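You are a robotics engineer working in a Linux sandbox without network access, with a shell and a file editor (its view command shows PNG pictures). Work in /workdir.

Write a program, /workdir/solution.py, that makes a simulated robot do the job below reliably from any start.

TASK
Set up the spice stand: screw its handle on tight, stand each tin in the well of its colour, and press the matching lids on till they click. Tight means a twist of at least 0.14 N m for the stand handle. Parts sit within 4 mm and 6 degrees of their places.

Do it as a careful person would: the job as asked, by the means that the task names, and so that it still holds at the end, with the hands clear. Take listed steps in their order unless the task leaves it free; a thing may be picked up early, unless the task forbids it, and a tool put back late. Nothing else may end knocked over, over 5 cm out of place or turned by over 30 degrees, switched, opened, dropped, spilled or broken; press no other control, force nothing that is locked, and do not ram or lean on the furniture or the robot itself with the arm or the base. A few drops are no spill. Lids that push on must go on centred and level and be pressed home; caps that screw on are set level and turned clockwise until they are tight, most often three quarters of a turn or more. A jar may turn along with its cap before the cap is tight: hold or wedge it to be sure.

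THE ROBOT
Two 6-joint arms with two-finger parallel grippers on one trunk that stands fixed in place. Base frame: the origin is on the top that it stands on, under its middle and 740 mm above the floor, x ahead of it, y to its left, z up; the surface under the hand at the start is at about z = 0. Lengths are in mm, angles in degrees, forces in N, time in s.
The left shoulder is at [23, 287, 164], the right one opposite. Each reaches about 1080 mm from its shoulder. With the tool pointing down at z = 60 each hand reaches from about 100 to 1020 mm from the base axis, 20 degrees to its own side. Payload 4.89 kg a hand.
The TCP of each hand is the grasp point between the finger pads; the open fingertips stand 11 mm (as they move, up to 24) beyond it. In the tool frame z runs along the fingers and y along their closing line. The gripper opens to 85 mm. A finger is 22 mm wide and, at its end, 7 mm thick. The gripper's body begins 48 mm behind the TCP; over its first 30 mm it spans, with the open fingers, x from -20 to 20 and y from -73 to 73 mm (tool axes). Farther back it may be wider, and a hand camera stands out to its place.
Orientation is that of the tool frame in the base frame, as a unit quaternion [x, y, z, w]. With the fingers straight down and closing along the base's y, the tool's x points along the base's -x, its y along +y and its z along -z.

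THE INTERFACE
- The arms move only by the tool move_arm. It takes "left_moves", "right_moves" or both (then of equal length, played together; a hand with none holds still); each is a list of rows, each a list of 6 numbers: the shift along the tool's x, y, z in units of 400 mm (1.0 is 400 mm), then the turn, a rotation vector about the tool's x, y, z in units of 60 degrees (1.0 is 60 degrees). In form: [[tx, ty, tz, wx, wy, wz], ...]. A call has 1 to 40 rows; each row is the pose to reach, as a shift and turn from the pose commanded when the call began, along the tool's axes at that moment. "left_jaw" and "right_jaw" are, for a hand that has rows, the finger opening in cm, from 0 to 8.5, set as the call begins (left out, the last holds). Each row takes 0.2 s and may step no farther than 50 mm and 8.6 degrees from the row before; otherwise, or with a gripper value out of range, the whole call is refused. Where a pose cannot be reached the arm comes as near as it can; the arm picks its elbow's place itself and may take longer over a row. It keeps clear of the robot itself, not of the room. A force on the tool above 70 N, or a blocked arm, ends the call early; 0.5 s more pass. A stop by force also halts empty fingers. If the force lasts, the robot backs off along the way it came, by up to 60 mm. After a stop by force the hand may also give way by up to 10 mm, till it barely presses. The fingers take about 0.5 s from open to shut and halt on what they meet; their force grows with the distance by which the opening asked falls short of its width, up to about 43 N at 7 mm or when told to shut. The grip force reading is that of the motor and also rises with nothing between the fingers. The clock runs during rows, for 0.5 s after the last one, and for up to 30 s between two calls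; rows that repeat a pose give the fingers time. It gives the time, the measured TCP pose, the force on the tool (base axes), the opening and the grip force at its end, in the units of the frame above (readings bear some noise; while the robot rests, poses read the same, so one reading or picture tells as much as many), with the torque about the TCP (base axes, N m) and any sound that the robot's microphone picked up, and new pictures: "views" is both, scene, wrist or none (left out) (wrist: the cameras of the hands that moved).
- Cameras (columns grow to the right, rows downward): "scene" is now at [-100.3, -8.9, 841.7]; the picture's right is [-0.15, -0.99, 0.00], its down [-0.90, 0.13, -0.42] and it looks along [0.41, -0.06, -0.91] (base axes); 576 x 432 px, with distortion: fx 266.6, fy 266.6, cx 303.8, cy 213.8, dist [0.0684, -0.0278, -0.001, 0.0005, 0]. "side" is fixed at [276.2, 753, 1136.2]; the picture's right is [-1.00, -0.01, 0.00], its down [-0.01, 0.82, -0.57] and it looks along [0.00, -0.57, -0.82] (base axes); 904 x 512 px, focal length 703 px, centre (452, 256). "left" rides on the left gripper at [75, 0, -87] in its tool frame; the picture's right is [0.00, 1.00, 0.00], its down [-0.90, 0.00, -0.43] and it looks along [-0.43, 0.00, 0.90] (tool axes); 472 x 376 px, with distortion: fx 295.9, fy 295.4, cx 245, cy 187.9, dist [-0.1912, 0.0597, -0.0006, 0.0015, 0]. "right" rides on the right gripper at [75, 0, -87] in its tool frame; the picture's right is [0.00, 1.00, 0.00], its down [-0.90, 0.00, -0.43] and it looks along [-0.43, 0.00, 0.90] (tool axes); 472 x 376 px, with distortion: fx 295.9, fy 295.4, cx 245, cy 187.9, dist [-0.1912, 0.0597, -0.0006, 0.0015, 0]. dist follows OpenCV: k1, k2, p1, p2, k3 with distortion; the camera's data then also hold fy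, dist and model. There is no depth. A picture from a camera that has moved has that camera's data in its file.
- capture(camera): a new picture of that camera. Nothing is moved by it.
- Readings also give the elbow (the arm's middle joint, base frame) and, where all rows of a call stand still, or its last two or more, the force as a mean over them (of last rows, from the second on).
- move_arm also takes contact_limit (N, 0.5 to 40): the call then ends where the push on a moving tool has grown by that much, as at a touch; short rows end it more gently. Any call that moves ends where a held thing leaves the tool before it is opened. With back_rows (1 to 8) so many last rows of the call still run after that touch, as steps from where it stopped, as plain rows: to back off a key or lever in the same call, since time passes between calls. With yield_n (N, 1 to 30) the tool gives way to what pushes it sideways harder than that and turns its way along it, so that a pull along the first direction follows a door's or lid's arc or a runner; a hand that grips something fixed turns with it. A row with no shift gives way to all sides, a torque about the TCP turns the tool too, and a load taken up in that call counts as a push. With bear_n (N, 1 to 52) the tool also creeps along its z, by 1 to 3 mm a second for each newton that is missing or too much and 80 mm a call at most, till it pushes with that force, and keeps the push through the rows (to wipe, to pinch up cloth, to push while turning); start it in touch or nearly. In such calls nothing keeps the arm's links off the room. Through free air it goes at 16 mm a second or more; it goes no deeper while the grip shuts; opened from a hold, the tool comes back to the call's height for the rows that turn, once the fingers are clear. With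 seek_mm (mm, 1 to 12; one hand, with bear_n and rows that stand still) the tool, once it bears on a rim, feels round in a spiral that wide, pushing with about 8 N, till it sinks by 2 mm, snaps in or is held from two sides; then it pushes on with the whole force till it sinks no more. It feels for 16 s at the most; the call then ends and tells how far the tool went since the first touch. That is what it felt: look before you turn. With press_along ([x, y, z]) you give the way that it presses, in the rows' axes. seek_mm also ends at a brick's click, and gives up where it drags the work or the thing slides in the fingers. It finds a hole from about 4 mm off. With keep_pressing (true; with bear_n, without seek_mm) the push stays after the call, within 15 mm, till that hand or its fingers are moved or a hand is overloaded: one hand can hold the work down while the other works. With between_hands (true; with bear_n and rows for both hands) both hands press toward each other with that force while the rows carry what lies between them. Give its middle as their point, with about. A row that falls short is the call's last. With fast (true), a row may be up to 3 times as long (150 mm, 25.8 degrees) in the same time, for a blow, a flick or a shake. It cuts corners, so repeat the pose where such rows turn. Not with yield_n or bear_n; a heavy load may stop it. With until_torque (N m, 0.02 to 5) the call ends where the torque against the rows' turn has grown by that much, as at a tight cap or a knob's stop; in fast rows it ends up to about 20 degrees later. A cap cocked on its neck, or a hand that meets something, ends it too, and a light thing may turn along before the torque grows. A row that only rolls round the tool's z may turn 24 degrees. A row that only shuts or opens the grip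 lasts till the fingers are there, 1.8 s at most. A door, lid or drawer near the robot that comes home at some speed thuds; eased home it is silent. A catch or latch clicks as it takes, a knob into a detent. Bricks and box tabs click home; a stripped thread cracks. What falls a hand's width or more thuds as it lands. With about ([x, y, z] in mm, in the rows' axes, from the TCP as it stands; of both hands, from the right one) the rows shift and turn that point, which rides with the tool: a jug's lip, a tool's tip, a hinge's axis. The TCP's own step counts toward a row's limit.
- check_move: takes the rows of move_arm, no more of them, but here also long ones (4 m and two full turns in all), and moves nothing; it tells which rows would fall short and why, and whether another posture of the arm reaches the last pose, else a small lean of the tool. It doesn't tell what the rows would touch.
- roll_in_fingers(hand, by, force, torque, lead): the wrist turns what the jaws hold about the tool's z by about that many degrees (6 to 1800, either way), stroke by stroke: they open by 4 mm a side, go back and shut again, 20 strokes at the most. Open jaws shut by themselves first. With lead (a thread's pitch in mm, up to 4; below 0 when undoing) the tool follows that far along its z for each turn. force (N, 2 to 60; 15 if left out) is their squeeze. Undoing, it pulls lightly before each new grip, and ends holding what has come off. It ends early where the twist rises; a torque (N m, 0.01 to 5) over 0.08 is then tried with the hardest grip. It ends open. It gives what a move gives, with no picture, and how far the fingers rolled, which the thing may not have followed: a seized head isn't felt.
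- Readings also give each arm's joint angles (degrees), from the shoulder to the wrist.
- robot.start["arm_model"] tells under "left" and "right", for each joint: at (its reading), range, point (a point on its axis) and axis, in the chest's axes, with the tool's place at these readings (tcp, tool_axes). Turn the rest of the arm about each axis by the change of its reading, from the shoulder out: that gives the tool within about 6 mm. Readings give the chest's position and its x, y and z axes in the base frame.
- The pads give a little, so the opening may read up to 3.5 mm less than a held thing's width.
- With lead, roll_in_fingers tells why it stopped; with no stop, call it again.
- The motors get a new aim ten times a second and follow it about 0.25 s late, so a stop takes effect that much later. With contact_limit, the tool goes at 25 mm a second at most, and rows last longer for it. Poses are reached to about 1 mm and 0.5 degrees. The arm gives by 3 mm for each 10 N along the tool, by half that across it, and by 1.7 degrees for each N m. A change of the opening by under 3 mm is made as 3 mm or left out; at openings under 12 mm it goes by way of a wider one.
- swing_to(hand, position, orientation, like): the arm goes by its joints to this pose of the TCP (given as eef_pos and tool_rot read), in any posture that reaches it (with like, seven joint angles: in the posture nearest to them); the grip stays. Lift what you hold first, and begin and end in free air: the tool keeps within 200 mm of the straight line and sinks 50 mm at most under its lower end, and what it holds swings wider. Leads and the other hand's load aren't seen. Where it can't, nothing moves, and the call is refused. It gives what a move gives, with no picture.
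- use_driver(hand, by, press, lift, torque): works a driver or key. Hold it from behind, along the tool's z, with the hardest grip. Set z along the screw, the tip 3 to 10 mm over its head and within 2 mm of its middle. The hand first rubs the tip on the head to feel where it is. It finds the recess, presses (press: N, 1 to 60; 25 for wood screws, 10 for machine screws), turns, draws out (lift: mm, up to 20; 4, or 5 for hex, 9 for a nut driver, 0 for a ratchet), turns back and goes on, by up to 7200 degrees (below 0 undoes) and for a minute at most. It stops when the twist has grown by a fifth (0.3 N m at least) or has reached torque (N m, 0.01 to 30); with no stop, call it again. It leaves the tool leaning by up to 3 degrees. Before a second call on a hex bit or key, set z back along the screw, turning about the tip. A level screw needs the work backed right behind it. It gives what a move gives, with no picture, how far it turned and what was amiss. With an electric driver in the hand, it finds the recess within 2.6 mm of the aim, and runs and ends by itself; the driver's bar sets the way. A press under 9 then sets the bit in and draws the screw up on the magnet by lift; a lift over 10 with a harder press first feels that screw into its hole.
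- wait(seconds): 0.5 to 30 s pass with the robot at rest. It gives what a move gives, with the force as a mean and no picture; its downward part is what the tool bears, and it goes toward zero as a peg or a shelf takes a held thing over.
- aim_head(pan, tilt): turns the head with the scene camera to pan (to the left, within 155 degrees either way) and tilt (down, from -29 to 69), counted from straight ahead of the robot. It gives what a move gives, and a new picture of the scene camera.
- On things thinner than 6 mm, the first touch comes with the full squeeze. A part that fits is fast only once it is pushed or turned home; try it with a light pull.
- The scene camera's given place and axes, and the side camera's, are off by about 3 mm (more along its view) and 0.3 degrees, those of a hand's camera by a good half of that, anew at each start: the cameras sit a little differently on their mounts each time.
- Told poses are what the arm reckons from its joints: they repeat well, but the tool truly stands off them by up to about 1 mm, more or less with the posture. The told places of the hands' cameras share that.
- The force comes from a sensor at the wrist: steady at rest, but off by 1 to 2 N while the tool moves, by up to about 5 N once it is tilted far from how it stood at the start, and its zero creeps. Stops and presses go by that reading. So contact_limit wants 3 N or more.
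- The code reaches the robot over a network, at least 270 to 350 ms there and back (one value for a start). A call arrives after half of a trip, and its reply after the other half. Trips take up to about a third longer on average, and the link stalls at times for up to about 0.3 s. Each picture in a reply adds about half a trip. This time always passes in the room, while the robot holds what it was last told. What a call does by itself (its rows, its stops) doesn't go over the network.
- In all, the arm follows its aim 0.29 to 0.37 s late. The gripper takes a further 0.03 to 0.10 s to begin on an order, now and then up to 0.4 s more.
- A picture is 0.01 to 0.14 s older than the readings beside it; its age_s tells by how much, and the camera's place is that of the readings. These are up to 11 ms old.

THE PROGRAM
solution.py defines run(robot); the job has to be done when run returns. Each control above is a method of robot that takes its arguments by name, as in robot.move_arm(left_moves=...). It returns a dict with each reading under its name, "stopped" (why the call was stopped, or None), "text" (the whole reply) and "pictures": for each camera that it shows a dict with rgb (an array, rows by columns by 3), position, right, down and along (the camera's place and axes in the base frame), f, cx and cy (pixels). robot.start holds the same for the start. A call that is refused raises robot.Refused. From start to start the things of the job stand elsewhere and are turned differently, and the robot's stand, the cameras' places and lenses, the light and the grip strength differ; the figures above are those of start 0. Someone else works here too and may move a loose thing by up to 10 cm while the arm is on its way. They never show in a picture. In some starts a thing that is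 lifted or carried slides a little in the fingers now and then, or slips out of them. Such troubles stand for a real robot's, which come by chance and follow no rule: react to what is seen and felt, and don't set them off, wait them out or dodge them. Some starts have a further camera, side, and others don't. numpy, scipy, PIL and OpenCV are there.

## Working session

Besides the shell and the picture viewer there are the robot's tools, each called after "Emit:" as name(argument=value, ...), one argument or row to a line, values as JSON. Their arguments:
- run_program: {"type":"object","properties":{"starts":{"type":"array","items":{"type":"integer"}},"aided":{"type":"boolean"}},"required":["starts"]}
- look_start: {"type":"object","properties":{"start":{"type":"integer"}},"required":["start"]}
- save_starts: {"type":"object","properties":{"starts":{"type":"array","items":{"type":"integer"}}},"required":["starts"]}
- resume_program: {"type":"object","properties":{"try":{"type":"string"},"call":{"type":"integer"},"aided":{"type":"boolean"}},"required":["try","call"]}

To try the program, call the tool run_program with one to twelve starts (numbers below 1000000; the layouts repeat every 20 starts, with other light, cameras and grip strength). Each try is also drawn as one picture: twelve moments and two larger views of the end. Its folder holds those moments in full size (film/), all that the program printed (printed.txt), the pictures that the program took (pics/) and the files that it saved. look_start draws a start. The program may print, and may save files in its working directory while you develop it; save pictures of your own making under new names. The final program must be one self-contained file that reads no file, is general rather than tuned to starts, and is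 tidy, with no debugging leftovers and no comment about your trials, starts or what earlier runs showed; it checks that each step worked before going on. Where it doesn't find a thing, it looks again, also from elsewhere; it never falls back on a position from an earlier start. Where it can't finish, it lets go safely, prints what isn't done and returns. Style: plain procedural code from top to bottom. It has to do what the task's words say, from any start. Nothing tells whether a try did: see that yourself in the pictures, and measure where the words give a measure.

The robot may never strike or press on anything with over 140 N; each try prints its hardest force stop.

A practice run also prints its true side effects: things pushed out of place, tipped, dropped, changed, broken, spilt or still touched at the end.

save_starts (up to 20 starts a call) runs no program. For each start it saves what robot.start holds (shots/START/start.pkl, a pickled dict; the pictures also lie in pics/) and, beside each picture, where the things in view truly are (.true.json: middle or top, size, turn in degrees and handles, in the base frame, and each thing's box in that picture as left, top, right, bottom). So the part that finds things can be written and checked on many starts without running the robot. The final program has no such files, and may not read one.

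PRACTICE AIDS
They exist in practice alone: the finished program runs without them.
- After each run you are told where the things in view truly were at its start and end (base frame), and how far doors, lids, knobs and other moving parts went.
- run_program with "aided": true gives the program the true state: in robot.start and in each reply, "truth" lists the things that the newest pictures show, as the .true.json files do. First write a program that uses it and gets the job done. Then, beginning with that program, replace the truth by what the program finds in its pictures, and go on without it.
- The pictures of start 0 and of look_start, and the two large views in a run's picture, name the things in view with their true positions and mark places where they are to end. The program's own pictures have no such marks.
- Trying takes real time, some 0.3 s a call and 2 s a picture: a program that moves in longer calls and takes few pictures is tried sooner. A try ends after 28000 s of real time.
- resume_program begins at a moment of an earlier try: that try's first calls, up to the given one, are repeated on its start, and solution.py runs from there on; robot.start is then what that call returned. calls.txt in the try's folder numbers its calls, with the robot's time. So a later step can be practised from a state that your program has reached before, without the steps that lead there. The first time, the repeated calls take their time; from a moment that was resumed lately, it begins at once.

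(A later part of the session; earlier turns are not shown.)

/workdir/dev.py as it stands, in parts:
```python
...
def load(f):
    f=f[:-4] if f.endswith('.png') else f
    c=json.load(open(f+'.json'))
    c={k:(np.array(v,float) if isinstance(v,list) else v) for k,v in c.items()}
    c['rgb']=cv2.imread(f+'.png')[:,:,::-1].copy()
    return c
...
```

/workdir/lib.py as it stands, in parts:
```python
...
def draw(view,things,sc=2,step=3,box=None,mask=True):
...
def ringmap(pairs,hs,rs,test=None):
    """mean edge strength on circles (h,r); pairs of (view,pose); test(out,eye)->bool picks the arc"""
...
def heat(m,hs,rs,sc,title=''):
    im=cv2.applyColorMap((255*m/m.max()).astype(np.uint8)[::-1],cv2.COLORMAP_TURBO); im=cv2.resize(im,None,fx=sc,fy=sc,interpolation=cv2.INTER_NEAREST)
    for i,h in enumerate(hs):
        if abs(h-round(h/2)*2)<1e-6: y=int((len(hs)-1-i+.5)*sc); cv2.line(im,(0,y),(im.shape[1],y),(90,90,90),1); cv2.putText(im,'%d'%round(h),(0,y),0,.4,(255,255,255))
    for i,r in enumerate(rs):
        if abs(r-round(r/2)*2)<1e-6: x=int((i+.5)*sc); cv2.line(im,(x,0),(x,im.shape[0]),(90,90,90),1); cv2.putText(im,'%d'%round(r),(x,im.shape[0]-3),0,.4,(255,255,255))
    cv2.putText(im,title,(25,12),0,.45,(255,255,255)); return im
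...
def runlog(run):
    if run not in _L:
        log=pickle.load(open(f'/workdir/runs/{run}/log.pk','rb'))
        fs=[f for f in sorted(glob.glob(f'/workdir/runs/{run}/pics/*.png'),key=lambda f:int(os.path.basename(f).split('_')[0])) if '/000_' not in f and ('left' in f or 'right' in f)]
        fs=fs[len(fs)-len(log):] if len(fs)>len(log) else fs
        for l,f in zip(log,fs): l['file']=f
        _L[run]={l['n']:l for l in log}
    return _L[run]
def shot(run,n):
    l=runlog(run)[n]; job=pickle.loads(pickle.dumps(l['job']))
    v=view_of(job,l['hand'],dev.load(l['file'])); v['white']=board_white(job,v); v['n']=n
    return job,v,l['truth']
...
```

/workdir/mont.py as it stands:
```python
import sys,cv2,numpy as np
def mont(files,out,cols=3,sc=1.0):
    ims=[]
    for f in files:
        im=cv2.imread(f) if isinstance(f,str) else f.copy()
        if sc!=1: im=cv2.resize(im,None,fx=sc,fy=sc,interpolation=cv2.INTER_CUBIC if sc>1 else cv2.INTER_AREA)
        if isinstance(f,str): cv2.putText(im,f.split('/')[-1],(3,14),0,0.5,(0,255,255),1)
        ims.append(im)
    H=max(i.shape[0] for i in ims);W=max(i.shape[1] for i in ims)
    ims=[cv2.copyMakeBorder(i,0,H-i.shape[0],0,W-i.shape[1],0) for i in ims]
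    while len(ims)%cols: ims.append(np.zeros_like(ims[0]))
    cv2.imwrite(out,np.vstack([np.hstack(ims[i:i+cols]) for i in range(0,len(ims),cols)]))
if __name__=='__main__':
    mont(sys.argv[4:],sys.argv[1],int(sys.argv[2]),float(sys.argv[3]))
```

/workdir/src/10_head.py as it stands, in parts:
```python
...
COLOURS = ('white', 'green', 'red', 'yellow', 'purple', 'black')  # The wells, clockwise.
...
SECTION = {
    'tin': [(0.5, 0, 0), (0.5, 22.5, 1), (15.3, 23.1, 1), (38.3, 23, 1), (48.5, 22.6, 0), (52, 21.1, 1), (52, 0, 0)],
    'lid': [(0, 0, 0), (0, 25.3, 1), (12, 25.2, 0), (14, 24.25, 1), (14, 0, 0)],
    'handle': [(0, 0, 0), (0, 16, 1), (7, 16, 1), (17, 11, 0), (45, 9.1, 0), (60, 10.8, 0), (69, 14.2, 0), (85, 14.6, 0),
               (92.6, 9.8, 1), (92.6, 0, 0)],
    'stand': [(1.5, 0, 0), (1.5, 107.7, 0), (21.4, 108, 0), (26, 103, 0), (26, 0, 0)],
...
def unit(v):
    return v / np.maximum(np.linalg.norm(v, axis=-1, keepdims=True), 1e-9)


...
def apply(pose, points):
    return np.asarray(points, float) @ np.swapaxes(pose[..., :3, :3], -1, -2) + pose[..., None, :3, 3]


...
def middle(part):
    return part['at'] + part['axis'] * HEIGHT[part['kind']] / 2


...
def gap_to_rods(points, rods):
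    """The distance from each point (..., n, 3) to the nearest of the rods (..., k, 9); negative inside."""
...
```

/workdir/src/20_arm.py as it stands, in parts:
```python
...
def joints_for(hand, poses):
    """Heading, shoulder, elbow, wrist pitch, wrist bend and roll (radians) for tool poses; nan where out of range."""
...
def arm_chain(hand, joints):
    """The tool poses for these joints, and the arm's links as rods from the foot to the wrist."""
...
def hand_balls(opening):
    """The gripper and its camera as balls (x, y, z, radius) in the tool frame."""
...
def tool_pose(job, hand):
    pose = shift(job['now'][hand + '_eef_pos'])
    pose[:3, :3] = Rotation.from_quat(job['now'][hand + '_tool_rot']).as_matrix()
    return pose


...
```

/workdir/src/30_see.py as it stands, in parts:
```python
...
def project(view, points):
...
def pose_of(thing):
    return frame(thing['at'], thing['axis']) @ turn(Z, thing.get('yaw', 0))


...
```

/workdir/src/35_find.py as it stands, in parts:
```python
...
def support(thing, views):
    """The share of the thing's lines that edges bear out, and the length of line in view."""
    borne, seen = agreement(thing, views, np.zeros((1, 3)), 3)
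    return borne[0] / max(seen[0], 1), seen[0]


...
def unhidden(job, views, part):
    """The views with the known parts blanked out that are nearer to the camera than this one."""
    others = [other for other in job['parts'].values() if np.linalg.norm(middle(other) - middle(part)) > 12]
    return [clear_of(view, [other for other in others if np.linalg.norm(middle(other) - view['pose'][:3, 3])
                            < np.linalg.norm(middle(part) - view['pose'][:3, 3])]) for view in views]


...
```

```bash
cd /workdir && cat src/90_debug.py; cat lib.py; cat geo.py; cat ed.py; cat show.sh; cat odd.sh; cat build.sh; nproc; free -g; ls runs; du -sh runs; df -h /workdir
```

```text
# ======== development only
import pickle, time, functools
np.set_printoptions(suppress=True)
_run = run
_log = []
_real = {}
_depth = [0]
def _short(n): return n.replace(' spice tin',' tin').replace(' tin lid',' lid').replace('stand handle','handle').replace('spice stand','stand')
class _Spy:
    def __init__(s, r): s.r = r; s.n = 0; s.t = 0; s.truth = {}; s.Refused = r.Refused; s.start = r.start; s.last = r.start
    def __getattr__(s, k):
        f = getattr(s.r, k)
        def g(**kw):
            s.n += 1
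            t2 = time.time()
            try: out = f(**kw); _real.setdefault(k, []).append(time.time() - t2)
            except s.Refused as e: _say('REFUSED', k, e); raise
            s.t = out.get('t', s.t)
            if 't' in out: s.last = out
            for t in out.get('truth', []): s.truth[_short(t['name'])] = t
            if k != 'check_move':
                odd = [l for l in out['text'].split('\n') if not l.startswith(('left_', 'right_', 't:', 'chest', 'head p', 'left joints', 'right joints', 'stops so', 'taken', 'truth', 'strokes')) and l.strip()]
                odd = [l.replace('the force on the tool changed by as much as was asked', 'TOUCH').split('; the commanded')[0] for l in odd]
                h = kw.get('hand') or ('left' if 'left_moves' in kw else 'right')
                if odd and k != 'capture' and not (len(odd) == 1 and ('TOUCH' in odd[0] or 'rolled: 240' in odd[0])): _say('   !', k, odd, out.get(h + '_eef_pos'), 'F', out.get(h + '_wrist_force'), 'Mz', out.get(h + '_moment', [0] * 3)[2], 'w', out.get(h + '_gripper_width'))
            elif 'would fall short' in out['text']: _say('   ! check', out['text'].split('(row')[-1][:70])
            return out
        return g
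_spy = None
def _say(*a):
    print(f'[{_spy.n} {_spy.t:.0f}s]', *a, flush=True)
def _p(part):
    return f"{middle(part).round(1).tolist()} tilt {angle(part['axis'], Z):.0f}"
def _tr(name):
    t = _spy.truth.get(name); return f"true {t['centre']} {t['tilt']}" if t else ''
def _wrap(fname, after=None):
    f = globals()[fname]
    def g(*a, **k):
        _depth[0] += 1
        try: out = f(*a, **k)
        finally: _depth[0] -= 1
        if after: after(out, *a, **k)
        return out
    globals()[fname] = g
def _snap(job): return pickle.loads(pickle.dumps({k: v for k, v in job.items() if k not in ('robot', 'now')} | {'now': {k: v for k, v in job['now'].items() if k.startswith(('left', 'right'))}}))
_view_of = view_of
def view_of(job, hand, picture):
    v = _view_of(job, hand, picture); v['n'] = _spy.n
    _log.append({'n': _spy.n, 'hand': hand, 'job': _snap(job), 'truth': dict(_spy.truth)}); return v
def _state(job, tag):
    pickle.dump({'n': _spy.n, 'job': _snap(job)}, open(f'state_{_spy.n}.pk', 'wb')); pickle.dump(_log, open('log.pk', 'wb'))
_wrap('survey', lambda o, job: (_say('survey', o, {h: np.r_[difference(np.eye(4), m)].round(1).tolist() for h, m in job['mount'].items()}, 'stand', job['stand']['at'].round(1), round(job['stand']['yaw']), 'missing', [n for n in NAMES if n not in job['parts']]), _state(job, 's')))
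_wrap('search', lambda o, job, name, near: _say('SEARCH', name, o, _p(job['parts'][name]) if o else '', _tr(name)))
_wrap('examine', lambda o, job, name, views: _say('examine', name, o, (_p(job['parts'][name]), round(float(likeness(job['parts'][name], unhidden(job, views, job['parts'][name]))[0]), 2)) if o else 'GONE', _tr(name)))
_wrap('pick', lambda o, job, name, slant: _say('pick', name, slant, o or 'FAILED', job['width']))
_wrap('in_hand', lambda o, view, part: (np.linalg.norm(middle(o) - middle(part)) > 1.5 or angle(o['axis'], part['axis']) > 1.5 or support(o, [view])[0] < 0.45) and _say('in hand', (view['tool'][:3, :3].T @ (middle(o) - middle(part))).round(1), f"swivel {angle(o['axis'], part['axis']):.1f}", round(float(support(o, [view])[0]), 2), _p(o)))
_wrap('set_down', lambda o, job, hand: _say('set down', tool_pose(job, hand)[:3, 3].round()))
_wrap('measure_seat', lambda o, job, name, views: o or _say('SEAT NOT SEEN'))
_wrap('make_room', lambda o, job, name: _say('MAKE ROOM', name))
_wrap('find_on_stand', lambda o, job, name, views: _say('ON STAND', name, o, _p(job['parts'][name]) if o else '', _tr(name)))
_wrap('press_with_fingertips', lambda o, *a: _say('FINGERTIPS', o))
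_wrap('feel_round', lambda o, *a: _say('felt round'))
_wrap('short_of_seat', lambda o, job, hand, name: o < 13 and _say('short' if o < 4.5 else 'CAUGHT', round(o, 1), 'off', (tool_pose(job, hand)[:3, :3].T @ (moved(tool_pose(job, hand), job['load'][hand])['at'] - seat_of(job, name)))[:2].round(1), 'F', job['now'][hand + '_wrist_force']))
_wrap('twist_on', lambda o, job, hand: _say('twist', o))
_wrap('in_place', lambda o, job, name, views: _say('in place', name, o, _p(job['parts'][name]), round(float(support(job['parts'][name], unhidden(job, views, job['parts'][name]))[0]), 2), _tr(name)))
_wrap('put_on', lambda o, job, hand, name: (_say('== put_on', name, o or 'FAILED'), _state(job, name)))
_wrap('route', lambda o, job, hand, goal, *a: o is None and _say('NO ROUTE', hand, tool_pose(job, hand)[:3, 3].round(), goal[:3, 3].round()))
_wrap('find_stand', lambda o, job, views, *a: _say('find stand', o['at'].round(), round(o['yaw']), round(float(support(o, views)[0]), 2)))
_wrap('name_parts', lambda o, job, views, found, names: _say('NAMING', len(found), len(names), 'missing', [n for n in NAMES if n not in job['parts'] and n != job['held']]))
def run(robot):
    global _spy
    _spy = _Spy(robot); t0 = time.process_time(); t1 = time.time()
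    try: (globals().get('_experiment') or _run)(_spy)
    except Exception:
        import traceback; _say('CRASH', traceback.format_exc()[-900:])
    finally:
        pickle.dump(_log, open('log.pk', 'wb')); _say('cpu', round(time.process_time() - t0), 'real', round(time.time() - t1), {k: (len(v), round(sum(v))) for k, v in _real.items()})
import json,glob,sys,time,os
import dev
from mont import mont
SRC=['10_head','20_arm','30_see','35_find','40_plan','50_work']
for _f in SRC:
    if os.path.exists(f'/workdir/src/{_f}.py'): exec(compile(open(f'/workdir/src/{_f}.py').read(),_f,'exec'))
def fake_job():
    now={}
    job={'now':now,'mount':{h:np.eye(4) for h in SIDE},'clutter':[],'parts':{},'stand':None,'board':None,'leaflet':None,'placed':set(),'held':None,'load':dict.fromkeys(SIDE),'last':{}}
    for h in SIDE: set_pose(job,h,shift(SHOULDER*[1,SIDE[h],0])@turn(Z,25 if h=='left' else -15)@shift([380,-134*SIDE[h],370])@turn(Y,180),85.2)
    return job
def set_pose(job,h,P,w):
    job['now'][h+'_eef_pos']=P[:3,3]; job['now'][h+'_tool_rot']=Rotation.from_matrix(P[:3,:3]).as_quat(); job['now'][h+'_gripper_width']=w
def file_view(job,f,w=85.2):
    h='left' if 'left' in os.path.basename(f) else 'right'
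    job['now'][h+'_gripper_width']=w
    v=view_of(job,h,dev.load(f)); v['file']=f; return v
def dataset(s):
    d=f'/workdir/runs/009_start{s}' if s<10 else f'/workdir/runs/010_start{s+20}'
    log=json.load(open(d+'/log.json')); fs=[f for f in sorted(glob.glob(d+'/pics/*.png')) if '000_' not in f]
    job=fake_job(); views=[]; T={}
    for l,f in zip(log,fs):
        if l['hand']=='right': set_pose(job,'left',shift(SHOULDER*[1,1,0])@turn(Z,25)@shift([380,-134,330])@turn(Y,180),85)
        v=file_view(job,f,l['w']); v['reading']=np.array(l['pose']); views.append(v)
        for t in l['truth']: T[t['name']]=t
    return job,views,T
def draw(view,things,sc=2,step=3,box=None,mask=True):
    im=view['rgb'][...,::-1].copy()
    if mask: im[view['clear']==0]=im[view['clear']==0]*.6+[70,0,0]
    im=cv2.resize(np.clip(im,0,255).astype(np.uint8),None,fx=sc,fy=sc,interpolation=cv2.INTER_CUBIC)
    for t in things:
        P=lines_of(t,view,step)[0]
        for p in (project(view,P)+.5)*sc-.5:
            cv2.circle(im,tuple((p*16).round().astype(int)),12,(255,255,0),-1,cv2.LINE_AA,4)
    if box is not None:
        x,y,w,h=[int(b*sc) for b in box]; im=cv2.copyMakeBorder(im,400,400,400,400,0)[max(y+400,0):y+400+h,max(x+400,0):x+400+w]
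    return im
def around(view,t,sc=3,size=130,**k):
    c=project(view,middle(t) if t['kind'] in HEIGHT else t['at']); return draw(view,[t],sc,box=(c[0]-size/2,c[1]-size/2,size,size),**k)
def true_stand(T):
    return {'kind':'stand','at':np.array(T['spice stand']['centre'],float)-20*Z,'axis':Z,'yaw':T['spice stand']['yaw']+180}
def rms(views,thing):
    m,w=[np.concatenate(a) for a in zip(*(measure(v,thing,2)[3:] for v in views))]
    return np.sqrt((w*np.minimum(m*m,1)).sum()/w.sum())
def ringmap(pairs,hs,rs,test=None):
    """mean edge strength on circles (h,r); pairs of (view,pose); test(out,eye)->bool picks the arc"""
    tot=np.zeros((len(hs),len(rs))); n=np.zeros_like(tot)
    out=heading(np.arange(0,360,4.))
    for v,pose in pairs:
        eye=(v['pose'][:3,3]-pose[:3,3])@pose[:3,:3]
        o=out[test(out,eye)] if test else out
        if not len(o): continue
        P=hs[:,None,None,None]*Z+rs[None,:,None,None]*o
        A=unit(np.cross(np.cross(Z,o),P-eye))
        px=project(v,apply(pose,P.reshape(-1,3))).reshape(P.shape[:-1]+(2,)); nn=unit(project(v,apply(pose,(P+A).reshape(-1,3))).reshape(px.shape)-px)
        s=sample(v['slopes'],px); ov=s[...,:3]*nn[...,:1]+s[...,3:]*nn[...,1:]
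        st=np.sqrt(np.maximum(2*dot(ov,ov)-dot(s,s),0)); c=sample(v['clear'],px)
        tot+=(c*st/(st+15)).sum(-1); n+=c.sum(-1)
    return tot/np.maximum(n,1)
def heat(m,hs,rs,sc,title=''):
    im=cv2.applyColorMap((255*m/m.max()).astype(np.uint8)[::-1],cv2.COLORMAP_TURBO); im=cv2.resize(im,None,fx=sc,fy=sc,interpolation=cv2.INTER_NEAREST)
    for i,h in enumerate(hs):
        if abs(h-round(h/2)*2)<1e-6: y=int((len(hs)-1-i+.5)*sc); cv2.line(im,(0,y),(im.shape[1],y),(90,90,90),1); cv2.putText(im,'%d'%round(h),(0,y),0,.4,(255,255,255))
    for i,r in enumerate(rs):
        if abs(r-round(r/2)*2)<1e-6: x=int((i+.5)*sc); cv2.line(im,(x,0),(x,im.shape[0]),(90,90,90),1); cv2.putText(im,'%d'%round(r),(x,im.shape[0]-3),0,.4,(255,255,255))
    cv2.putText(im,title,(25,12),0,.45,(255,255,255)); return im
def calibrated(s):
    job,V,T=dataset(s)
    for h,vs in (('left',V[2:6]),('right',V[8:12])):
        job['stand']=true_stand(T); job['stand']=calibrate(job,h,vs)
    for v in V: v['pose']=v['told']@job['mount'][v['hand']]
    return job,V,T
def short(n): return n.replace(' spice tin',' tin').replace(' tin lid',' lid').replace('stand handle','handle')
def true_parts(T):
    return {short(n):{'kind':short(n).split()[-1],'c':np.array(t['centre'],float),'tilt':t['tilt'],'yaw_':t['yaw']} for n,t in T.items() if short(n).split()[-1] in HEIGHT}
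def upright(p): return {'kind':p['kind'],'at':p['c']-Z*HEIGHT[p['kind']]/2,'axis':Z}
FLAT=[10,10,.01,.001,.001,.001]
def surveyed(s):
    job,V,T=calibrated(s); S=V[:3]+V[6:9]
    job['board']=b=find_flat('board',(340,0,0),S,96,160,np.arange(-6,7,2.))
    job['leaflet']=dict(find_flat('leaflet',b['at']+188*X,S,16,160,np.arange(-9,10,3.)),half=210)
    job['white']={h:np.full(3,190.) for h in SIDE}
    for v in V: v['white']=board_white(job,v)
    job['clutter']=find_cloth(job,on_the_table(job,S,[]))
    return job,V,T
import pickle
_L={}
def runlog(run):
    if run not in _L:
        log=pickle.load(open(f'/workdir/runs/{run}/log.pk','rb'))
        fs=[f for f in sorted(glob.glob(f'/workdir/runs/{run}/pics/*.png'),key=lambda f:int(os.path.basename(f).split('_')[0])) if '/000_' not in f and ('left' in f or 'right' in f)]
        fs=fs[len(fs)-len(log):] if len(fs)>len(log) else fs
        for l,f in zip(log,fs): l['file']=f
        _L[run]={l['n']:l for l in log}
    return _L[run]
def shot(run,n):
    l=runlog(run)[n]; job=pickle.loads(pickle.dumps(l['job']))
    v=view_of(job,l['hand'],dev.load(l['file'])); v['white']=board_white(job,v); v['n']=n
    return job,v,l['truth']
def label(im,t):
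    im=np.ascontiguousarray(im); cv2.putText(im,str(t),(3,14),0,.5,(0,0,0),3); cv2.putText(im,str(t),(3,14),0,.5,(0,255,255),1); return im
def refine_section(kind,items,free,iters=4,prior=.5):
    """items: list of [thing,views,slack,axes]; free: list of (row,col)"""
    for it in range(iters):
        S=np.array(SECTION[kind],float); H=np.eye(len(free))/prior**2; b=np.zeros(len(free)); res=[[] for _ in S]
        for item in items:
            t,vs,sl,ax=item; t=item[0]=fit(t,vs,sl,(3,2,2) if it==0 else (2,),ax); pose=pose_of(t)
            P,A,sc,m,w=map(np.concatenate,zip(*(measure(v,t,2) for v in vs)))
            if len(P)<10: continue
            L=(P-pose[:3,3])@pose[:3,:3]; Al=A@pose[:3,:3]; hr=np.c_[L[:,2],np.hypot(L[:,0],L[:,1])]
            d=np.linalg.norm(hr[:,None]-S[:,:2],axis=-1); share=(d<1e-3).astype(float)
            for i in np.flatnonzero(share.sum(1)==0):
                j=np.argmin(d[i,:-1]+d[i,1:]-np.linalg.norm(np.diff(S[:,:2],axis=0),axis=1)); share[i,j],share[i,j+1]=d[i,j+1]/(d[i,j]+d[i,j+1]),d[i,j]/(d[i,j]+d[i,j+1])
            g=np.stack([share[:,r]*sc*(Al[:,2] if c==0 else dot(Al,unit(L*[1,1,0]))) for r,c in free],1)
            piv=ax.copy(); piv[:3,3]=middle(t); R=np.c_[levers(P,A,sc,piv),g]; W=w/(1+(m/.8)**2)**2
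            N=R.T@(R*W[:,None]); y=R.T@(W*m); A_=N[:6,:6]+np.diag(1/np.square(sl))
            H+=N[6:,6:]-N[6:,:6]@np.linalg.solve(A_,N[:6,6:]); b+=y[6:]-N[6:,:6]@np.linalg.solve(A_,y[:6])
            for r in range(len(S)): res[r].append(np.c_[m,w][share[:,r]==1])
        for (r,c),x in zip(free,np.linalg.solve(H,b)): S[r,c]+=x
        SECTION[kind]=S
    print(kind,[tuple(round(float(x),2) for x in r) for r in S]); res=[np.vstack(r) for r in res]
    print('   rms',[(len(r),round(float(r[:,1].mean()),2),round(float(np.sqrt((r[:,1]*np.minimum(r[:,0]**2,1)).sum()/r[:,1].sum())),2)) for r in res if len(r)])
def sub(f,old,new,count=1):
    p=f'/workdir/src/{f}.py'; s=open(p).read()
    assert s.count(old)>=1, (f,old[:60])
    assert count!=1 or s.count(old)==1, ('many',f,old[:60])
    open(p,'w').write(s.replace(old,new))
def setdef(f,name,new):
    import re
    p=f'/workdir/src/{f}.py'; s=open(p).read()
    m=re.search(r'^def '+name+r'\(.*?(?=^\n\n\S|\Z)',s,re.S|re.M); assert m,name
    new=new.strip('\n')
    open(p,'w').write(s[:m.start()]+(new+'\n' if new else '')+s[m.end()+(0 if new else 2):])
#!/bin/bash
# show.sh run from to : filtered log
grep -v '! check' runs/$1/printed.txt | awk -v a=${2:-0} -v b=${3:-99999} '{n=substr($1,2)+0; if (n>=a && n<=b) print}' | sed -e "s/! move_arm \['stopped in row \([0-9]*\) (\([lr]\)[a-z]* hand): TOUCH'\]/touch r\1/" -e 's/, /,/g' -e "s/[()']//g" -e 's/  */ /g' | cut -c1-170
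#!/bin/bash
# odd.sh run : only the notable lines
./show.sh $1 $2 $3 | python3 -c "
import sys,re
for l in sys.stdin:
    l=l.rstrip()
    if not l.startswith('[') : continue
    if re.search(r'examine .* True',l):
        m=re.search(r'\[([-\d.,]+)\] tilt (\d+),([\d.]+) true \[([-\d.,]+)\] (\d+)',l)
        if m:
            a=eval(m[1]);b=eval(m[4])
            if max(abs(x-y) for x,y in zip(a,b))<2.6 and abs(int(m[2])-int(m[5]))<6 and float(m[3])>.48: continue
    if re.search(r'felt round|in place .* True|== put_on .* True|heard: snap|twist|pick .* 0 (left|right)|short [0-2]\.|CAUGHT 1[23]\.|rolled',l): continue
    m=re.search(r'in hand \[(.*?)\] swivel ([\d.]+) ([\d.]+)',l)
    if m and max(abs(float(x)) for x in m[1].split())<2.2 and float(m[2])<2 and float(m[3])>.45: continue
    print(l[:135])
" | uniq
#!/bin/bash
# build.sh [debug [extra.py]]
cd /workdir
python3 - "$@" <<'P'
import sys
parts=[open(f'src/{n}.py').read().strip('\n') for n in ('10_head','20_arm','30_see','35_find','40_plan','50_work')]
if len(sys.argv)>1: parts.append(open('src/90_debug.py').read().strip('\n'))
for f in sys.argv[2:]: parts.append(open(f).read())
open('solution.py','w').write('\n\n\n'.join(parts)+'\n')
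P
python3 -m py_compile solution.py && wc -l solution.py
2
               total        used        free      shared  buff/cache   available
Mem:               3           0           3           0           0           3
Swap:              0           0           0
002_start3
003_start0
004_start0
005_start0
006_start0
007_start0
008_start0
009_start0
009_start1
009_start2
009_start3
009_start4
009_start5
009_start6
009_start7
009_start8
009_start9
010_start30
010_start31
010_start32
010_start33
010_start34
010_start35
010_start36
010_start37
010_start38
010_start39
011_start38
012_start0
013_start0
014_start0
015_start1
015_start2
015_start3
015_start4
414M	runs
Filesystem      Size  Used Avail Use% Mounted on
/dev/vda        252G  1.9G   80G   3% /
```

```bash
cd /workdir && cat > t_white.py <<'E'
exec(open('lib.py').read()); exec(open('geo.py').read())
runs=['013_start0']+[f'015_start{k}' for k in (1,2,3,4)]
pairs={c:[] for c in COLOURS}
for run in runs:
    L=runlog(run)
    for n,l in L.items():
        if not l['job'].get('stand') or n<45: continue
        job=l['job']; v=None
        for c in COLOURS:
            name=c+' tin'; p=job['parts'].get(name); t=l['truth'].get(name)
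            if p is None or t is None or t['tilt']>1 or (c+' lid') in job['placed'] or job['held']==c+' lid': continue
            tp={'kind':'tin','at':np.array(t['centre'],float)-26*Z,'axis':Z}
            if np.linalg.norm(tp['at']-p['at'])>9: continue
            cam=job['now'][l['hand']+'_eef_pos']
            if np.linalg.norm(np.array(cam)-middle(tp))>120: continue
            if v is None: jb,v,T=shot(run,n)
            if name in job['placed']: tp['sunk']=14
            vv=unhidden(jb,[v],tp)
            if support(tp,vv)[1]<120: continue
            pairs[c].append((run,n,tp))
print({c:len(p) for c,p in pairs.items()})
pickle.dump(pairs,open('tin_pairs.pk','wb'))
E
OMP_NUM_THREADS=1 python3 t_white.py
```

```text
{'white': 63, 'green': 28, 'red': 33, 'yellow': 32, 'purple': 39, 'black': 26}
```

```bash
cd /workdir && cat > t_white2.py <<'E'
exec(open('lib.py').read()); exec(open('geo.py').read())
pairs=pickle.load(open('tin_pairs.pk','rb'))
ims=[];crops=[]
SECTION['tin']=[(0.5,0,0),(0.5,22.5,1),(15.3,23.1,1),(38.3,23,1),(48.5,22.6,0),(52,21.1,1),(52,0,0)]
for c in COLOURS:
    items=[]
    for run,n,tp in pairs[c][::2][:22]:
        jb,v,T=shot(run,n); vv=unhidden(jb,[v],tp)
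        items.append((vv[0],tp,run,n))
    # pose from truth, refined with the lower lines only
    keep=SECTION['tin']; SECTION['tin']=[(0.5,0,0),(0.5,22.5,1),(15.3,23.1,1),(38.3,23,1),(46,22.9,0),(46,0,0)]
    ps=[(v,pose_of(tp)) for v,tp,_,_ in items]
    SECTION['tin']=keep
    hs=np.arange(44,56.1,.25); rs=np.arange(17,26.1,.25)
    far=ringmap(ps,hs,rs,lambda o,e:o@unit(e*[1,1,0])<-.5); near=ringmap(ps,hs,rs,lambda o,e:o@unit(e*[1,1,0])>.5); side=ringmap(ps,hs,rs,lambda o,e:abs(o@unit(e*[1,1,0]))<.4)
    ims.append(np.vstack([heat(m,hs,rs,5,c+' '+t) for m,t in ((far,'far'),(near,'near'),(side,'side'))]))
    for v,tp,run,n in items[1::8][:2]:
        cpx=project(v,middle(tp)); im=draw(v,[],2,box=(cpx[0]-46,cpx[1]-56,92,92),mask=False); crops.append(im)
W=ims[0].shape[1]
top=np.hstack(ims); cr=[cv2.resize(c,(W,W)) for c in crops]
cv2.imwrite('v/a.png',np.vstack([top,np.hstack(cr[0::2]),np.hstack(cr[1::2])]))
E
OMP_NUM_THREADS=1 python3 t_white2.py
```

```text
(no output)
```

View /workdir/v/a.png

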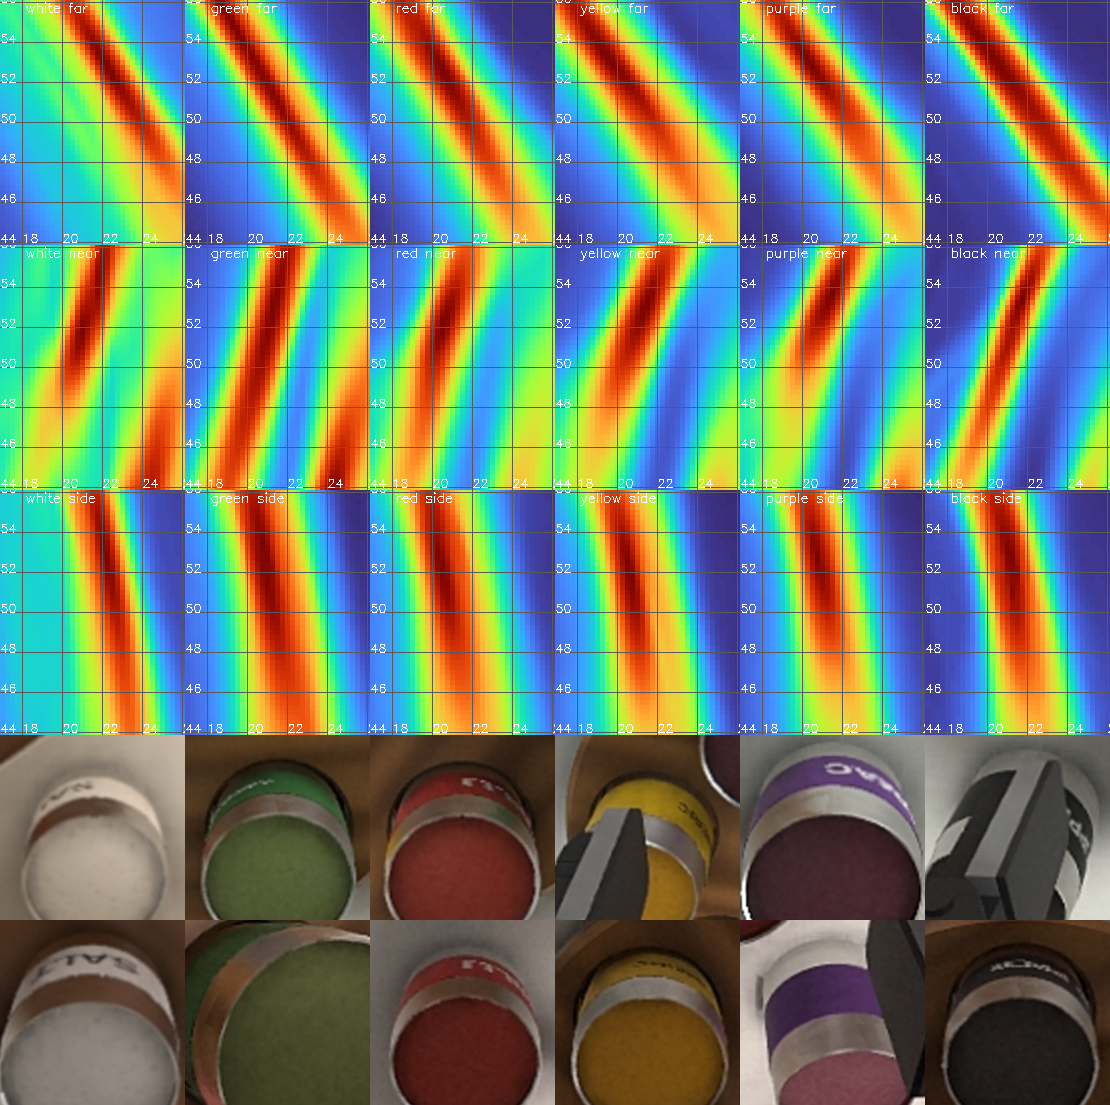

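```bash
cd /workdir && grep -h "robot's body" runs/015_start*/printed.txt runs/013_start0/printed.txt | grep -v '! check' | cut -c1-260; grep -h '! check' runs/015_start*/printed.txt runs/013_start0/printed.txt | sed 's/.*check//' | sed 's/[0-9]\+/N/g' | sort | uniq -c; head -5 runs/015_start3/calls.txt | cut -c1-300; ls runs/015_start3 | head -40
```

```text
[55 97s]    ! move_arm ["right hand out of reach, approached as far as the arm can: row 6 (row 6: the arm would meet the robot's body; short by 4.0 mm and 0.0 degrees)"] [281.0, -360.6, 42.4] F [0.6, 0.1, 0.0] Mz 0.02 w 40.0
[63 108s]    ! move_arm ["right hand out of reach, approached as far as the arm can: row 6 (row 6: the arm would meet the robot's body; short by 5.0 mm and 0.0 degrees)"] [281.6, -360.1, 43.2] F [0.7, -0.1, 0.6] Mz 0.03 w 40.0
[111 288s]    ! move_arm ["left hand out of reach, approached as far as the arm can: row 6 (row 6: the arm would meet the robot's body; short by 5.0 mm and 0.0 degrees)"] [187.9, 369.2, 48.1] F [0.5, -1.6, 2.3] Mz -0.1 w 64.3
[119 299s]    ! move_arm ["left hand out of reach, approached as far as the arm can: row 6 (row 6: the arm would meet the robot's body; short by 6.0 mm and 0.0 degrees)"] [188.3, 369.2, 48.1] F [0.2, -2.1, 2.5] Mz -0.14 w 64.3
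[243 503s]    ! move_arm ["left hand out of reach, approached as far as the arm can: row 3 (row 3: the arm would meet the robot's body; short by 4.0 mm and 0.0 degrees)"] [280.1, 346.6, 46.8] F [0.2, -0.2, -0.1] Mz 0.0 w 45.1
[244 504s]    ! move_arm ["left hand out of reach, approached as far as the arm can: row 4 (row 4: the arm would meet the robot's body; short by 3.0 mm and 0.0 degrees)"] [280.0, 346.5, 46.4] F [0.4, -0.2, -0.1] Mz 0.01 w 45.1
      8   N: the arm would meet the other arm; short by N.N mm and N.N degrees
     16  left hand would fall short: row N, N, N (row N: joint N at its end (N is at the shoulder); short by N.N mm and N.N degrees; another posture of the arm reaches the last pose)
     16  left hand would fall short: row N, N, N, N (row N: joint N at its end (N is at the shoulder); short by N.N mm and N.N degrees; another posture of the arm reaches the last pose)
     16  left hand would fall short: row N, N, N, N, N (row N: joint N at its end (N is at the shoulder); short by N.N mm and N.N degrees; another posture of the arm reaches the last pose)
     16  left hand would fall short: row N, N, N, N, N, N, N (row N: joint N at its end (N is at the shoulder); short by N.N mm and N.N degrees; another posture of the arm reaches the last pose)
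      5  left hand would fall short: row N, N, N, N, N, N, N (row N: the arm would meet the other arm; short by N.N mm and N.N degrees; no clear posture reaches the last pose from here)
     32  left hand would fall short: row N, N, N, N, N, N, N, N (row N: joint N at its end (N is at the shoulder); short by N.N mm and N.N degrees; another posture of the arm reaches the last pose)
      1  left hand would fall short: row N, N, N, N, N, N, N, N, N (row N: the arm would meet the other arm; short by N.N mm and N.N degrees; no clear posture reaches the last pose from here)
     32  left hand would fall short: row N, N, N, N, N, N, N, N, N, N (row N: joint N at its end (N is at the shoulder); short by N.N mm and N.N degrees; another posture of the arm reaches the last
      1  left hand would fall short: row N, N, N, N, N, N, N, N, N, N, N (row N: the arm would meet the other arm; short by N.N mm and N.N degrees; no clear posture reaches the last pose from here)
      1  left hand would fall short: row N, N, N, N, N, N, N, N, N, N, N, N, N, N, N, N, N (row N: the arm would meet the other arm; short by N.N mm and N.N degrees; no clear posture reaches
      1  right hand would fall short: row N (row N: joint N at its end (N is at the shoulder); short by N.N mm and N.N degrees; another posture of the arm reaches the last pose)
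      1  right hand would fall short: row N, N (row N: joint N at its end (N is at the shoulder); short by N.N mm and N.N degrees; another posture of the arm reaches the last pose)
      1  right hand would fall short: row N, N, N (row N: joint N at its end (N is at the shoulder); short by N.N mm and N.N degrees; another posture of the arm reaches the last pose)
      1  right hand would fall short: row N, N, N, N (row N: joint N at its end (N is at the shoulder); short by N.N mm and N.N degrees; another posture of the arm reaches the last pose)
      2  right hand would fall short: row N, N, N, N, N, N (row N: joint N at its end (N is at the shoulder); short by N.N mm and N.N degrees; another posture of the arm reaches the last pose)
      2  right hand would fall short: row N, N, N, N, N, N, N (row N: joint N at its end (N is at the shoulder); short by N.N mm and N.N degrees; another posture of the arm reaches the last pose)
      8  right hand would fall short: row N, N, N, N, N, N, N, N, N, N, N, N, N, N, N, N, N, N, N (row N: joint N at its end (N is at the shoulder); short by N.N mm and N.N degrees; anoth
1 1.6 s move_arm
2 3.8 s move_arm
3 4.1 s check_move
4 6.7 s move_arm
5 7.0 s check_move
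calls.txt
film
film.png
log.pk
pics
printed.txt
solution.py
state_168.pk
state_192.pk
state_213.pk
state_234.pk
state_257.pk
state_278.pk
state_299.pk
state_323.pk
state_350.pk
state_374.pk
state_395.pk
state_436.pk
state_458.pk
state_46.pk
state_480.pk
```

```bash
cd /workdir && grep -h '! check' runs/015_start*/printed.txt runs/013_start0/printed.txt | grep -o 'joint [0-9] at its end' | sort | uniq -c; grep -n 'NO ROUTE' runs/015_start*/printed.txt runs/013_start0/printed.txt | cut -c1-150; cat > t_c.py <<'E'
exec(open('lib.py').read())
for run,n,hand,pos in (('015_start3',54,'right',[281.0,-360.6,42.4]),('015_start4',109,'left',[187.9,369.2,48.1]),('015_start4',242,'left',[280.1,346.6,46.8])):
    L=runlog(run); k=max(m for m in L if m<=n); job=L[k]['job']
    P=tool_pose(job,hand); print(run,k,P[:3,3].round(), 'z',P[:3,2].round(2),'x',P[:3,0].round(2)); P[:3,3]=pos
    J=joints_for(hand,P); print(' joints',np.degrees(J).round(), 'elbow sum',np.degrees(J[1]+J[2]-J[3]).round(), job['now'].get(hand+'_joint angles'))
    links=arm_chain(hand,J)[1]
    own=hand_balls(50); pts=apply(P,own[:,:3])
    print(' hand-links',[round(float((gap_to_rods(pts,links[i:i+1])-own[:,3]).min())) for i in range(5)])
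    for j in range(4,8):
        sp=links[j,:3]+np.outer(np.linspace(-1,1,9),links[j,3:6]*links[j,6])
        print(' link',j,links[j,:3].round(),[round(float((gap_to_rods(sp,links[i:i+1])-links[j,8]).min())) for i in range(4)], 'low',round(float(sp[:,2].min()-links[j,8])))
E
python3 t_c.py
```

```text
    144 joint 6 at its end
runs/015_start2/printed.txt:31:[116 265s] NO ROUTE left [ 56. 823. 290.] [443. 451. 290.]
runs/013_start0/printed.txt:39:[109 260s]  NO ROUTE left [444. 450. 289.] [162. 199.  97.]
runs/013_start0/printed.txt:48:[117 260s]  NO ROUTE left [444. 450. 289.] [163. 187.  95.]
runs/013_start0/printed.txt:58:[125 260s]  NO ROUTE left [444. 450. 289.] [162. 199.  97.]
runs/013_start0/printed.txt:67:[133 260s]  NO ROUTE left [444. 450. 289.] [163. 187.  95.]
runs/013_start0/printed.txt:77:[141 260s]  NO ROUTE left [444. 450. 289.] [162. 199.  97.]
runs/013_start0/printed.txt:86:[149 260s]  NO ROUTE left [444. 450. 289.] [163. 187.  95.]
runs/013_start0/printed.txt:96:[157 260s]  NO ROUTE left [444. 450. 289.] [162. 199.  97.]
runs/013_start0/printed.txt:105:[165 260s]  NO ROUTE left [444. 450. 289.] [163. 187.  95.]
runs/013_start0/printed.txt:115:[173 260s]  NO ROUTE left [444. 450. 289.] [162. 199.  97.]
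runs/013_start0/printed.txt:124:[181 260s]  NO ROUTE left [444. 450. 289.] [163. 187.  95.]
runs/013_start0/printed.txt:134:[189 260s]  NO ROUTE left [444. 450. 289.] [162. 199.  97.]
runs/013_start0/printed.txt:143:[197 260s]  NO ROUTE left [444. 450. 289.] [163. 187.  95.]
runs/013_start0/printed.txt:153:[205 260s]  NO ROUTE left [444. 450. 289.] [162. 199.  97.]
runs/013_start0/printed.txt:162:[213 260s]  NO ROUTE left [444. 450. 289.] [163. 187.  95.]
runs/013_start0/printed.txt:172:[221 260s]  NO ROUTE left [444. 450. 289.] [162. 199.  97.]
runs/013_start0/printed.txt:181:[229 260s]  NO ROUTE left [444. 450. 289.] [163. 187.  95.]
runs/013_start0/printed.txt:262:[394 531s]  NO ROUTE left [ 56. 823. 290.] [443. 451. 290.]
runs/013_start0/printed.txt:429:[767 1001s]  NO ROUTE right [ 381. -389.  110.] [ 381. -383.  110.]
runs/013_start0/printed.txt:430:[769 1010s]  NO ROUTE left [445. 450. 290.] [ 381. -383.  110.]
runs/013_start0/printed.txt:439:[777 1010s]  NO ROUTE right [ 367. -537.  290.] [ 381. -383.  110.]
runs/013_start0/printed.txt:440:[777 1010s]  NO ROUTE left [445. 450. 290.] [ 381. -383.  110.]
015_start3 53 [ 282. -365.   71.] z [-0.02  0.17 -0.99] x [-0.99 -0.11 -0.  ]
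 joints [-32. -34. 159.   6.   8. -39.] elbow sum 119.0 [-32.6, -38.8, 0.0, 155.4, 110.3, 82.3, -39.7]
 hand-links [54, 20, 36, 423, 119]
 link 4 [  -7. -379.  403.] [27, 46, 42, -104] low 249
 link 5 [ 160. -415.  291.] [26, 45, 43, 287] low 248
 link 6 [ 235. -370.  287.] [74, 37, 28, 270] low 238
 link 7 [ 284. -394.  234.] [113, 63, 73, 370] low 124
015_start4 109 [209. 382.  62.] z [-0.75 -0.44 -0.5 ] x [-0.43 -0.25  0.87]
 joints [ 35.   4. 145.  60.   4.   3.] elbow sum 88.0 [-34.9, 4.1, 0.0, 140.2, 84.3, 94.2, -2.5]
 hand-links [28, 36, 47, 346, 121]
 link 4 [166. 495. 422.] [127, 141, 42, -104] low 213
 link 5 [284. 508. 255.] [133, 144, 131, 287] low 212
 link 6 [345. 457. 221.] [164, 142, 120, 267] low 126
 link 7 [333. 454. 145.] [110, 85, 95, 387] low 68
015_start4 241 [280. 346.  62.] z [-0.01 -0.05 -1.  ] x [-0.2  -0.98  0.05]
 joints [ 20. -32. 159.   2.  -2. -59.] elbow sum 125.0 [-19.6, -35.4, 0.0, 156.7, 119.7, 87.6, 59.0]
 hand-links [87, 59, 72, 444, 131]
 link 4 [ -5. 396. 407.] [31, 49, 42, -104] low 249
 link 5 [163. 397. 291.] [30, 48, 46, 287] low 248
 link 6 [227. 338. 290.] [75, 38, 30, 271] low 245
 link 7 [282. 356. 241.] [119, 79, 89, 364] low 130
```

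```bash
cd /workdir && ./show.sh 015_start2 372 402; for s in 1 2 3 4; do grep -E 'snap|twist' runs/015_start$s/printed.txt | sed -e 's/.*twist/tw/' -e "s/.*\(TOUCH\|snap'\]\)/\1/" | cut -c1-90 | tr '\n' ';'; echo; done
```

```text
[374 623s] examine green lid True [358.1,-184.4,17.0] tilt 0,0.78 true [357.0,-185.0,17.0] 0
[376 625s] examine green lid True [358.0,-184.3,17.0] tilt 0,0.79 true [357.0,-185.0,17.0] 0
[381 633s] pick green lid 0 right 50.8
[389 650s] felt round
[389 650s] short 1.4 off [-0.3 0.4] F [0.5,0.3,2.9]
[391 655s] ! move_arm [heard: snap] [414.7,15.9,83.8] F [-0.4,0.4,0.8] Mz -0.01 w 61.5
[393 657s] in place green lid True [416.0,16.3,70.0] tilt 0 0.76 true [414.0,15.0,71.0] 0
[397 667s] FINGERTIPS True
[397 667s] == put_on green lid True
[401 672s] examine red lid True [520.3,-318.4,16.2] tilt 2,0.82 true [519.0,-319.0,15.0] 18
tw at the wrist rose to the torque asked for'] [359.8, 35.3, 127.4] F [0.2, -0.6, -0.1] Mz;tw 0.43;tw 0.43;
tw at the wrist rose to the torque asked for'] [352.9, -21.0, 127.0] F [-0.2, 0.4, 0.3] Mz;tw 0.36;tw 0.46;snap'] [351.9, 53.6, 85.7] F [-4.1, -3.1, 22.5] Mz 0.0 w 49.9;snap'] [414.7, 15.9, 83.8] F [-0.4, 0.4, 0.8] Mz -0.01 w 61.5;TOUCH'] [416.3, -55.8, 101.1] F [0.3, 0.4, 4.2] Mz 0.01 w 0.0;snap'] [354.5, -91.9, 82.6] F [1.5, -1.2, 18.7] Mz 0.02 w 49.9;
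tw at the wrist rose to the torque asked for'] [315.6, 15.4, 126.9] F [-0.1, 0.1, -0.1] Mz;tw 0.24;tw 0.24;tw 0.23;tw 0.22;tw 0.2;tw 0.33;tw 0.5;snap'] [317.7, 87.5, 85.5] F [-4.2, -1.6, 24.0] Mz -0.01 w 50.8;snap'] [381.0, 50.6, 85.3] F [-2.7, -4.4, 24.5] Mz 0.01 w 49.6;snap'] [378.7, -21.6, 84.9] F [-2.1, -2.5, 24.5] Mz 0.02 w 50.8;TOUCH'] [314.1, -56.9, 85.4] F [-0.5, -0.1, 1.2] Mz 0.01 w 49.6;TOUCH'] [252.2, -20.0, 86.3] F [-0.3, 0.3, 1.5] Mz 0.02 w 50.0;snap'] [253.9, 52.3, 85.3] F [-3.5, -2.1, 24.3] Mz 0.02 w 50.8;
tw at the wrist rose to the torque asked for'] [312.5, 102.3, 126.6] F [-0.8, 0.6, -0.1] M;tw 0.23;tw 0.27;tw 0.25;tw 0.24;tw 0.12;tw 0.26;tw 0.46;snap'] [315.1, 175.4, 85.3] F [-3.4, -0.7, 20.4] Mz 0.0 w 50.9;snap'] [377.9, 136.1, 84.5] F [-4.3, -4.9, 20.2] Mz 0.02 w 50.9;snap'] [377.8, 63.1, 84.1] F [-1.6, -2.1, 18.8] Mz 0.11 w 49.9;snap'] [313.6, 28.4, 84.8] F [-4.5, -4.5, 24.7] Mz 0.03 w 49.6;snap'] [251.5, 65.5, 84.7] F [-4.0, -4.8, 23.8] Mz 0.02 w 49.9;snap'] [254.2, 137.1, 84.2] F [-3.3, -2.0, 19.9] Mz 0.08 w 49.9;
```

```bash
cd /workdir && python3 - <<'E'
exec(open('lib.py').read())
L=runlog('015_start2')
for n in sorted(L):
    if n in (385,387,393,399,401) or n==max(L):
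        T=L[n]['truth']; print(n,[(k,T[k]['centre'],T[k]['tilt'],T[k]['size']) for k in ('green lid','green tin','white lid','white tin') if k in T])
print(T['green lid'])
E
sed -n '388,398p' runs/015_start2/calls.txt; ls runs/015_start2/pics | tail -50 | head -30 | tr '\n' ' '
```

```text
385 [('green lid', [414.0, 16.0, 137.0], 1, [51.0, 51.0, 14.0]), ('green tin', [415.0, 15.0, 48.0], 0, [46.0, 46.0, 52.0]), ('white lid', [352.0, 51.0, 70.0], 0, [51.0, 51.0, 14.0]), ('white tin', [352.0, 51.0, 48.0], 0, [46.0, 46.0, 52.0])]
387 [('green lid', [413.0, 15.0, 91.0], 1, [51.0, 51.0, 14.0]), ('green tin', [415.0, 15.0, 48.0], 0, [46.0, 46.0, 52.0]), ('white lid', [352.0, 51.0, 70.0], 0, [51.0, 51.0, 14.0]), ('white tin', [352.0, 51.0, 48.0], 0, [46.0, 46.0, 52.0])]
393 [('green lid', [414.0, 15.0, 71.0], 0, [51.0, 51.0, 14.0]), ('green tin', [414.0, 15.0, 48.0], 0, [46.0, 46.0, 52.0]), ('white lid', [352.0, 52.0, 70.0], 0, [51.0, 51.0, 14.0]), ('white tin', [352.0, 52.0, 48.0], 0, [46.0, 46.0, 52.0])]
401 [('green lid', [415.0, 16.0, 71.0], 0, [51.0, 51.0, 14.0]), ('green tin', [415.0, 16.0, 48.0], 0, [46.0, 46.0, 52.0]), ('white lid', [352.0, 52.0, 70.0], 0, [51.0, 51.0, 14.0]), ('white tin', [352.0, 52.0, 48.0], 0, [46.0, 46.0, 52.0])]
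468 [('green lid', [415.0, 16.0, 71.0], 0, [51.0, 51.0, 14.0]), ('green tin', [415.0, 16.0, 48.0], 0, [46.0, 46.0, 52.0]), ('white lid', [352.0, 52.0, 70.0], 0, [51.0, 51.0, 14.0]), ('white tin', [352.0, 52.0, 48.0], 0, [46.0, 46.0, 52.0])]
{'name': 'green tin lid', 'centre': [415.0, 16.0, 71.0], 'size': [51.0, 51.0, 14.0], 'yaw': 45.0, 'tilt': 0, 'foot_top_z': [64.0, 79.0]}
388 642.0 s move_arm
389 649.5 s move_arm
390 653.1 s move_arm
391 655.4 s move_arm
392 656.9 s move_arm
393 657.3 s capture
394 659.2 s move_arm
395 660.5 s move_arm
396 665.9 s move_arm
397 667.4 s move_arm
398 667.9 s check_move
414_right.json 414_right.png 416_right.json 416_right.png 422_right.json 422_right.png 426_right.json 426_right.png 428_right.json 428_right.png 434_right.json 434_right.png 443_right.json 443_right.png 446_right.json 446_right.png 448_right.json 448_right.png 452_right.json 452_right.png 455_right.json 455_right.png 457_right.json 457_right.png 462_right.json 462_right.png 466_right.json 466_right.png 469_right.json 469_right.png 
```

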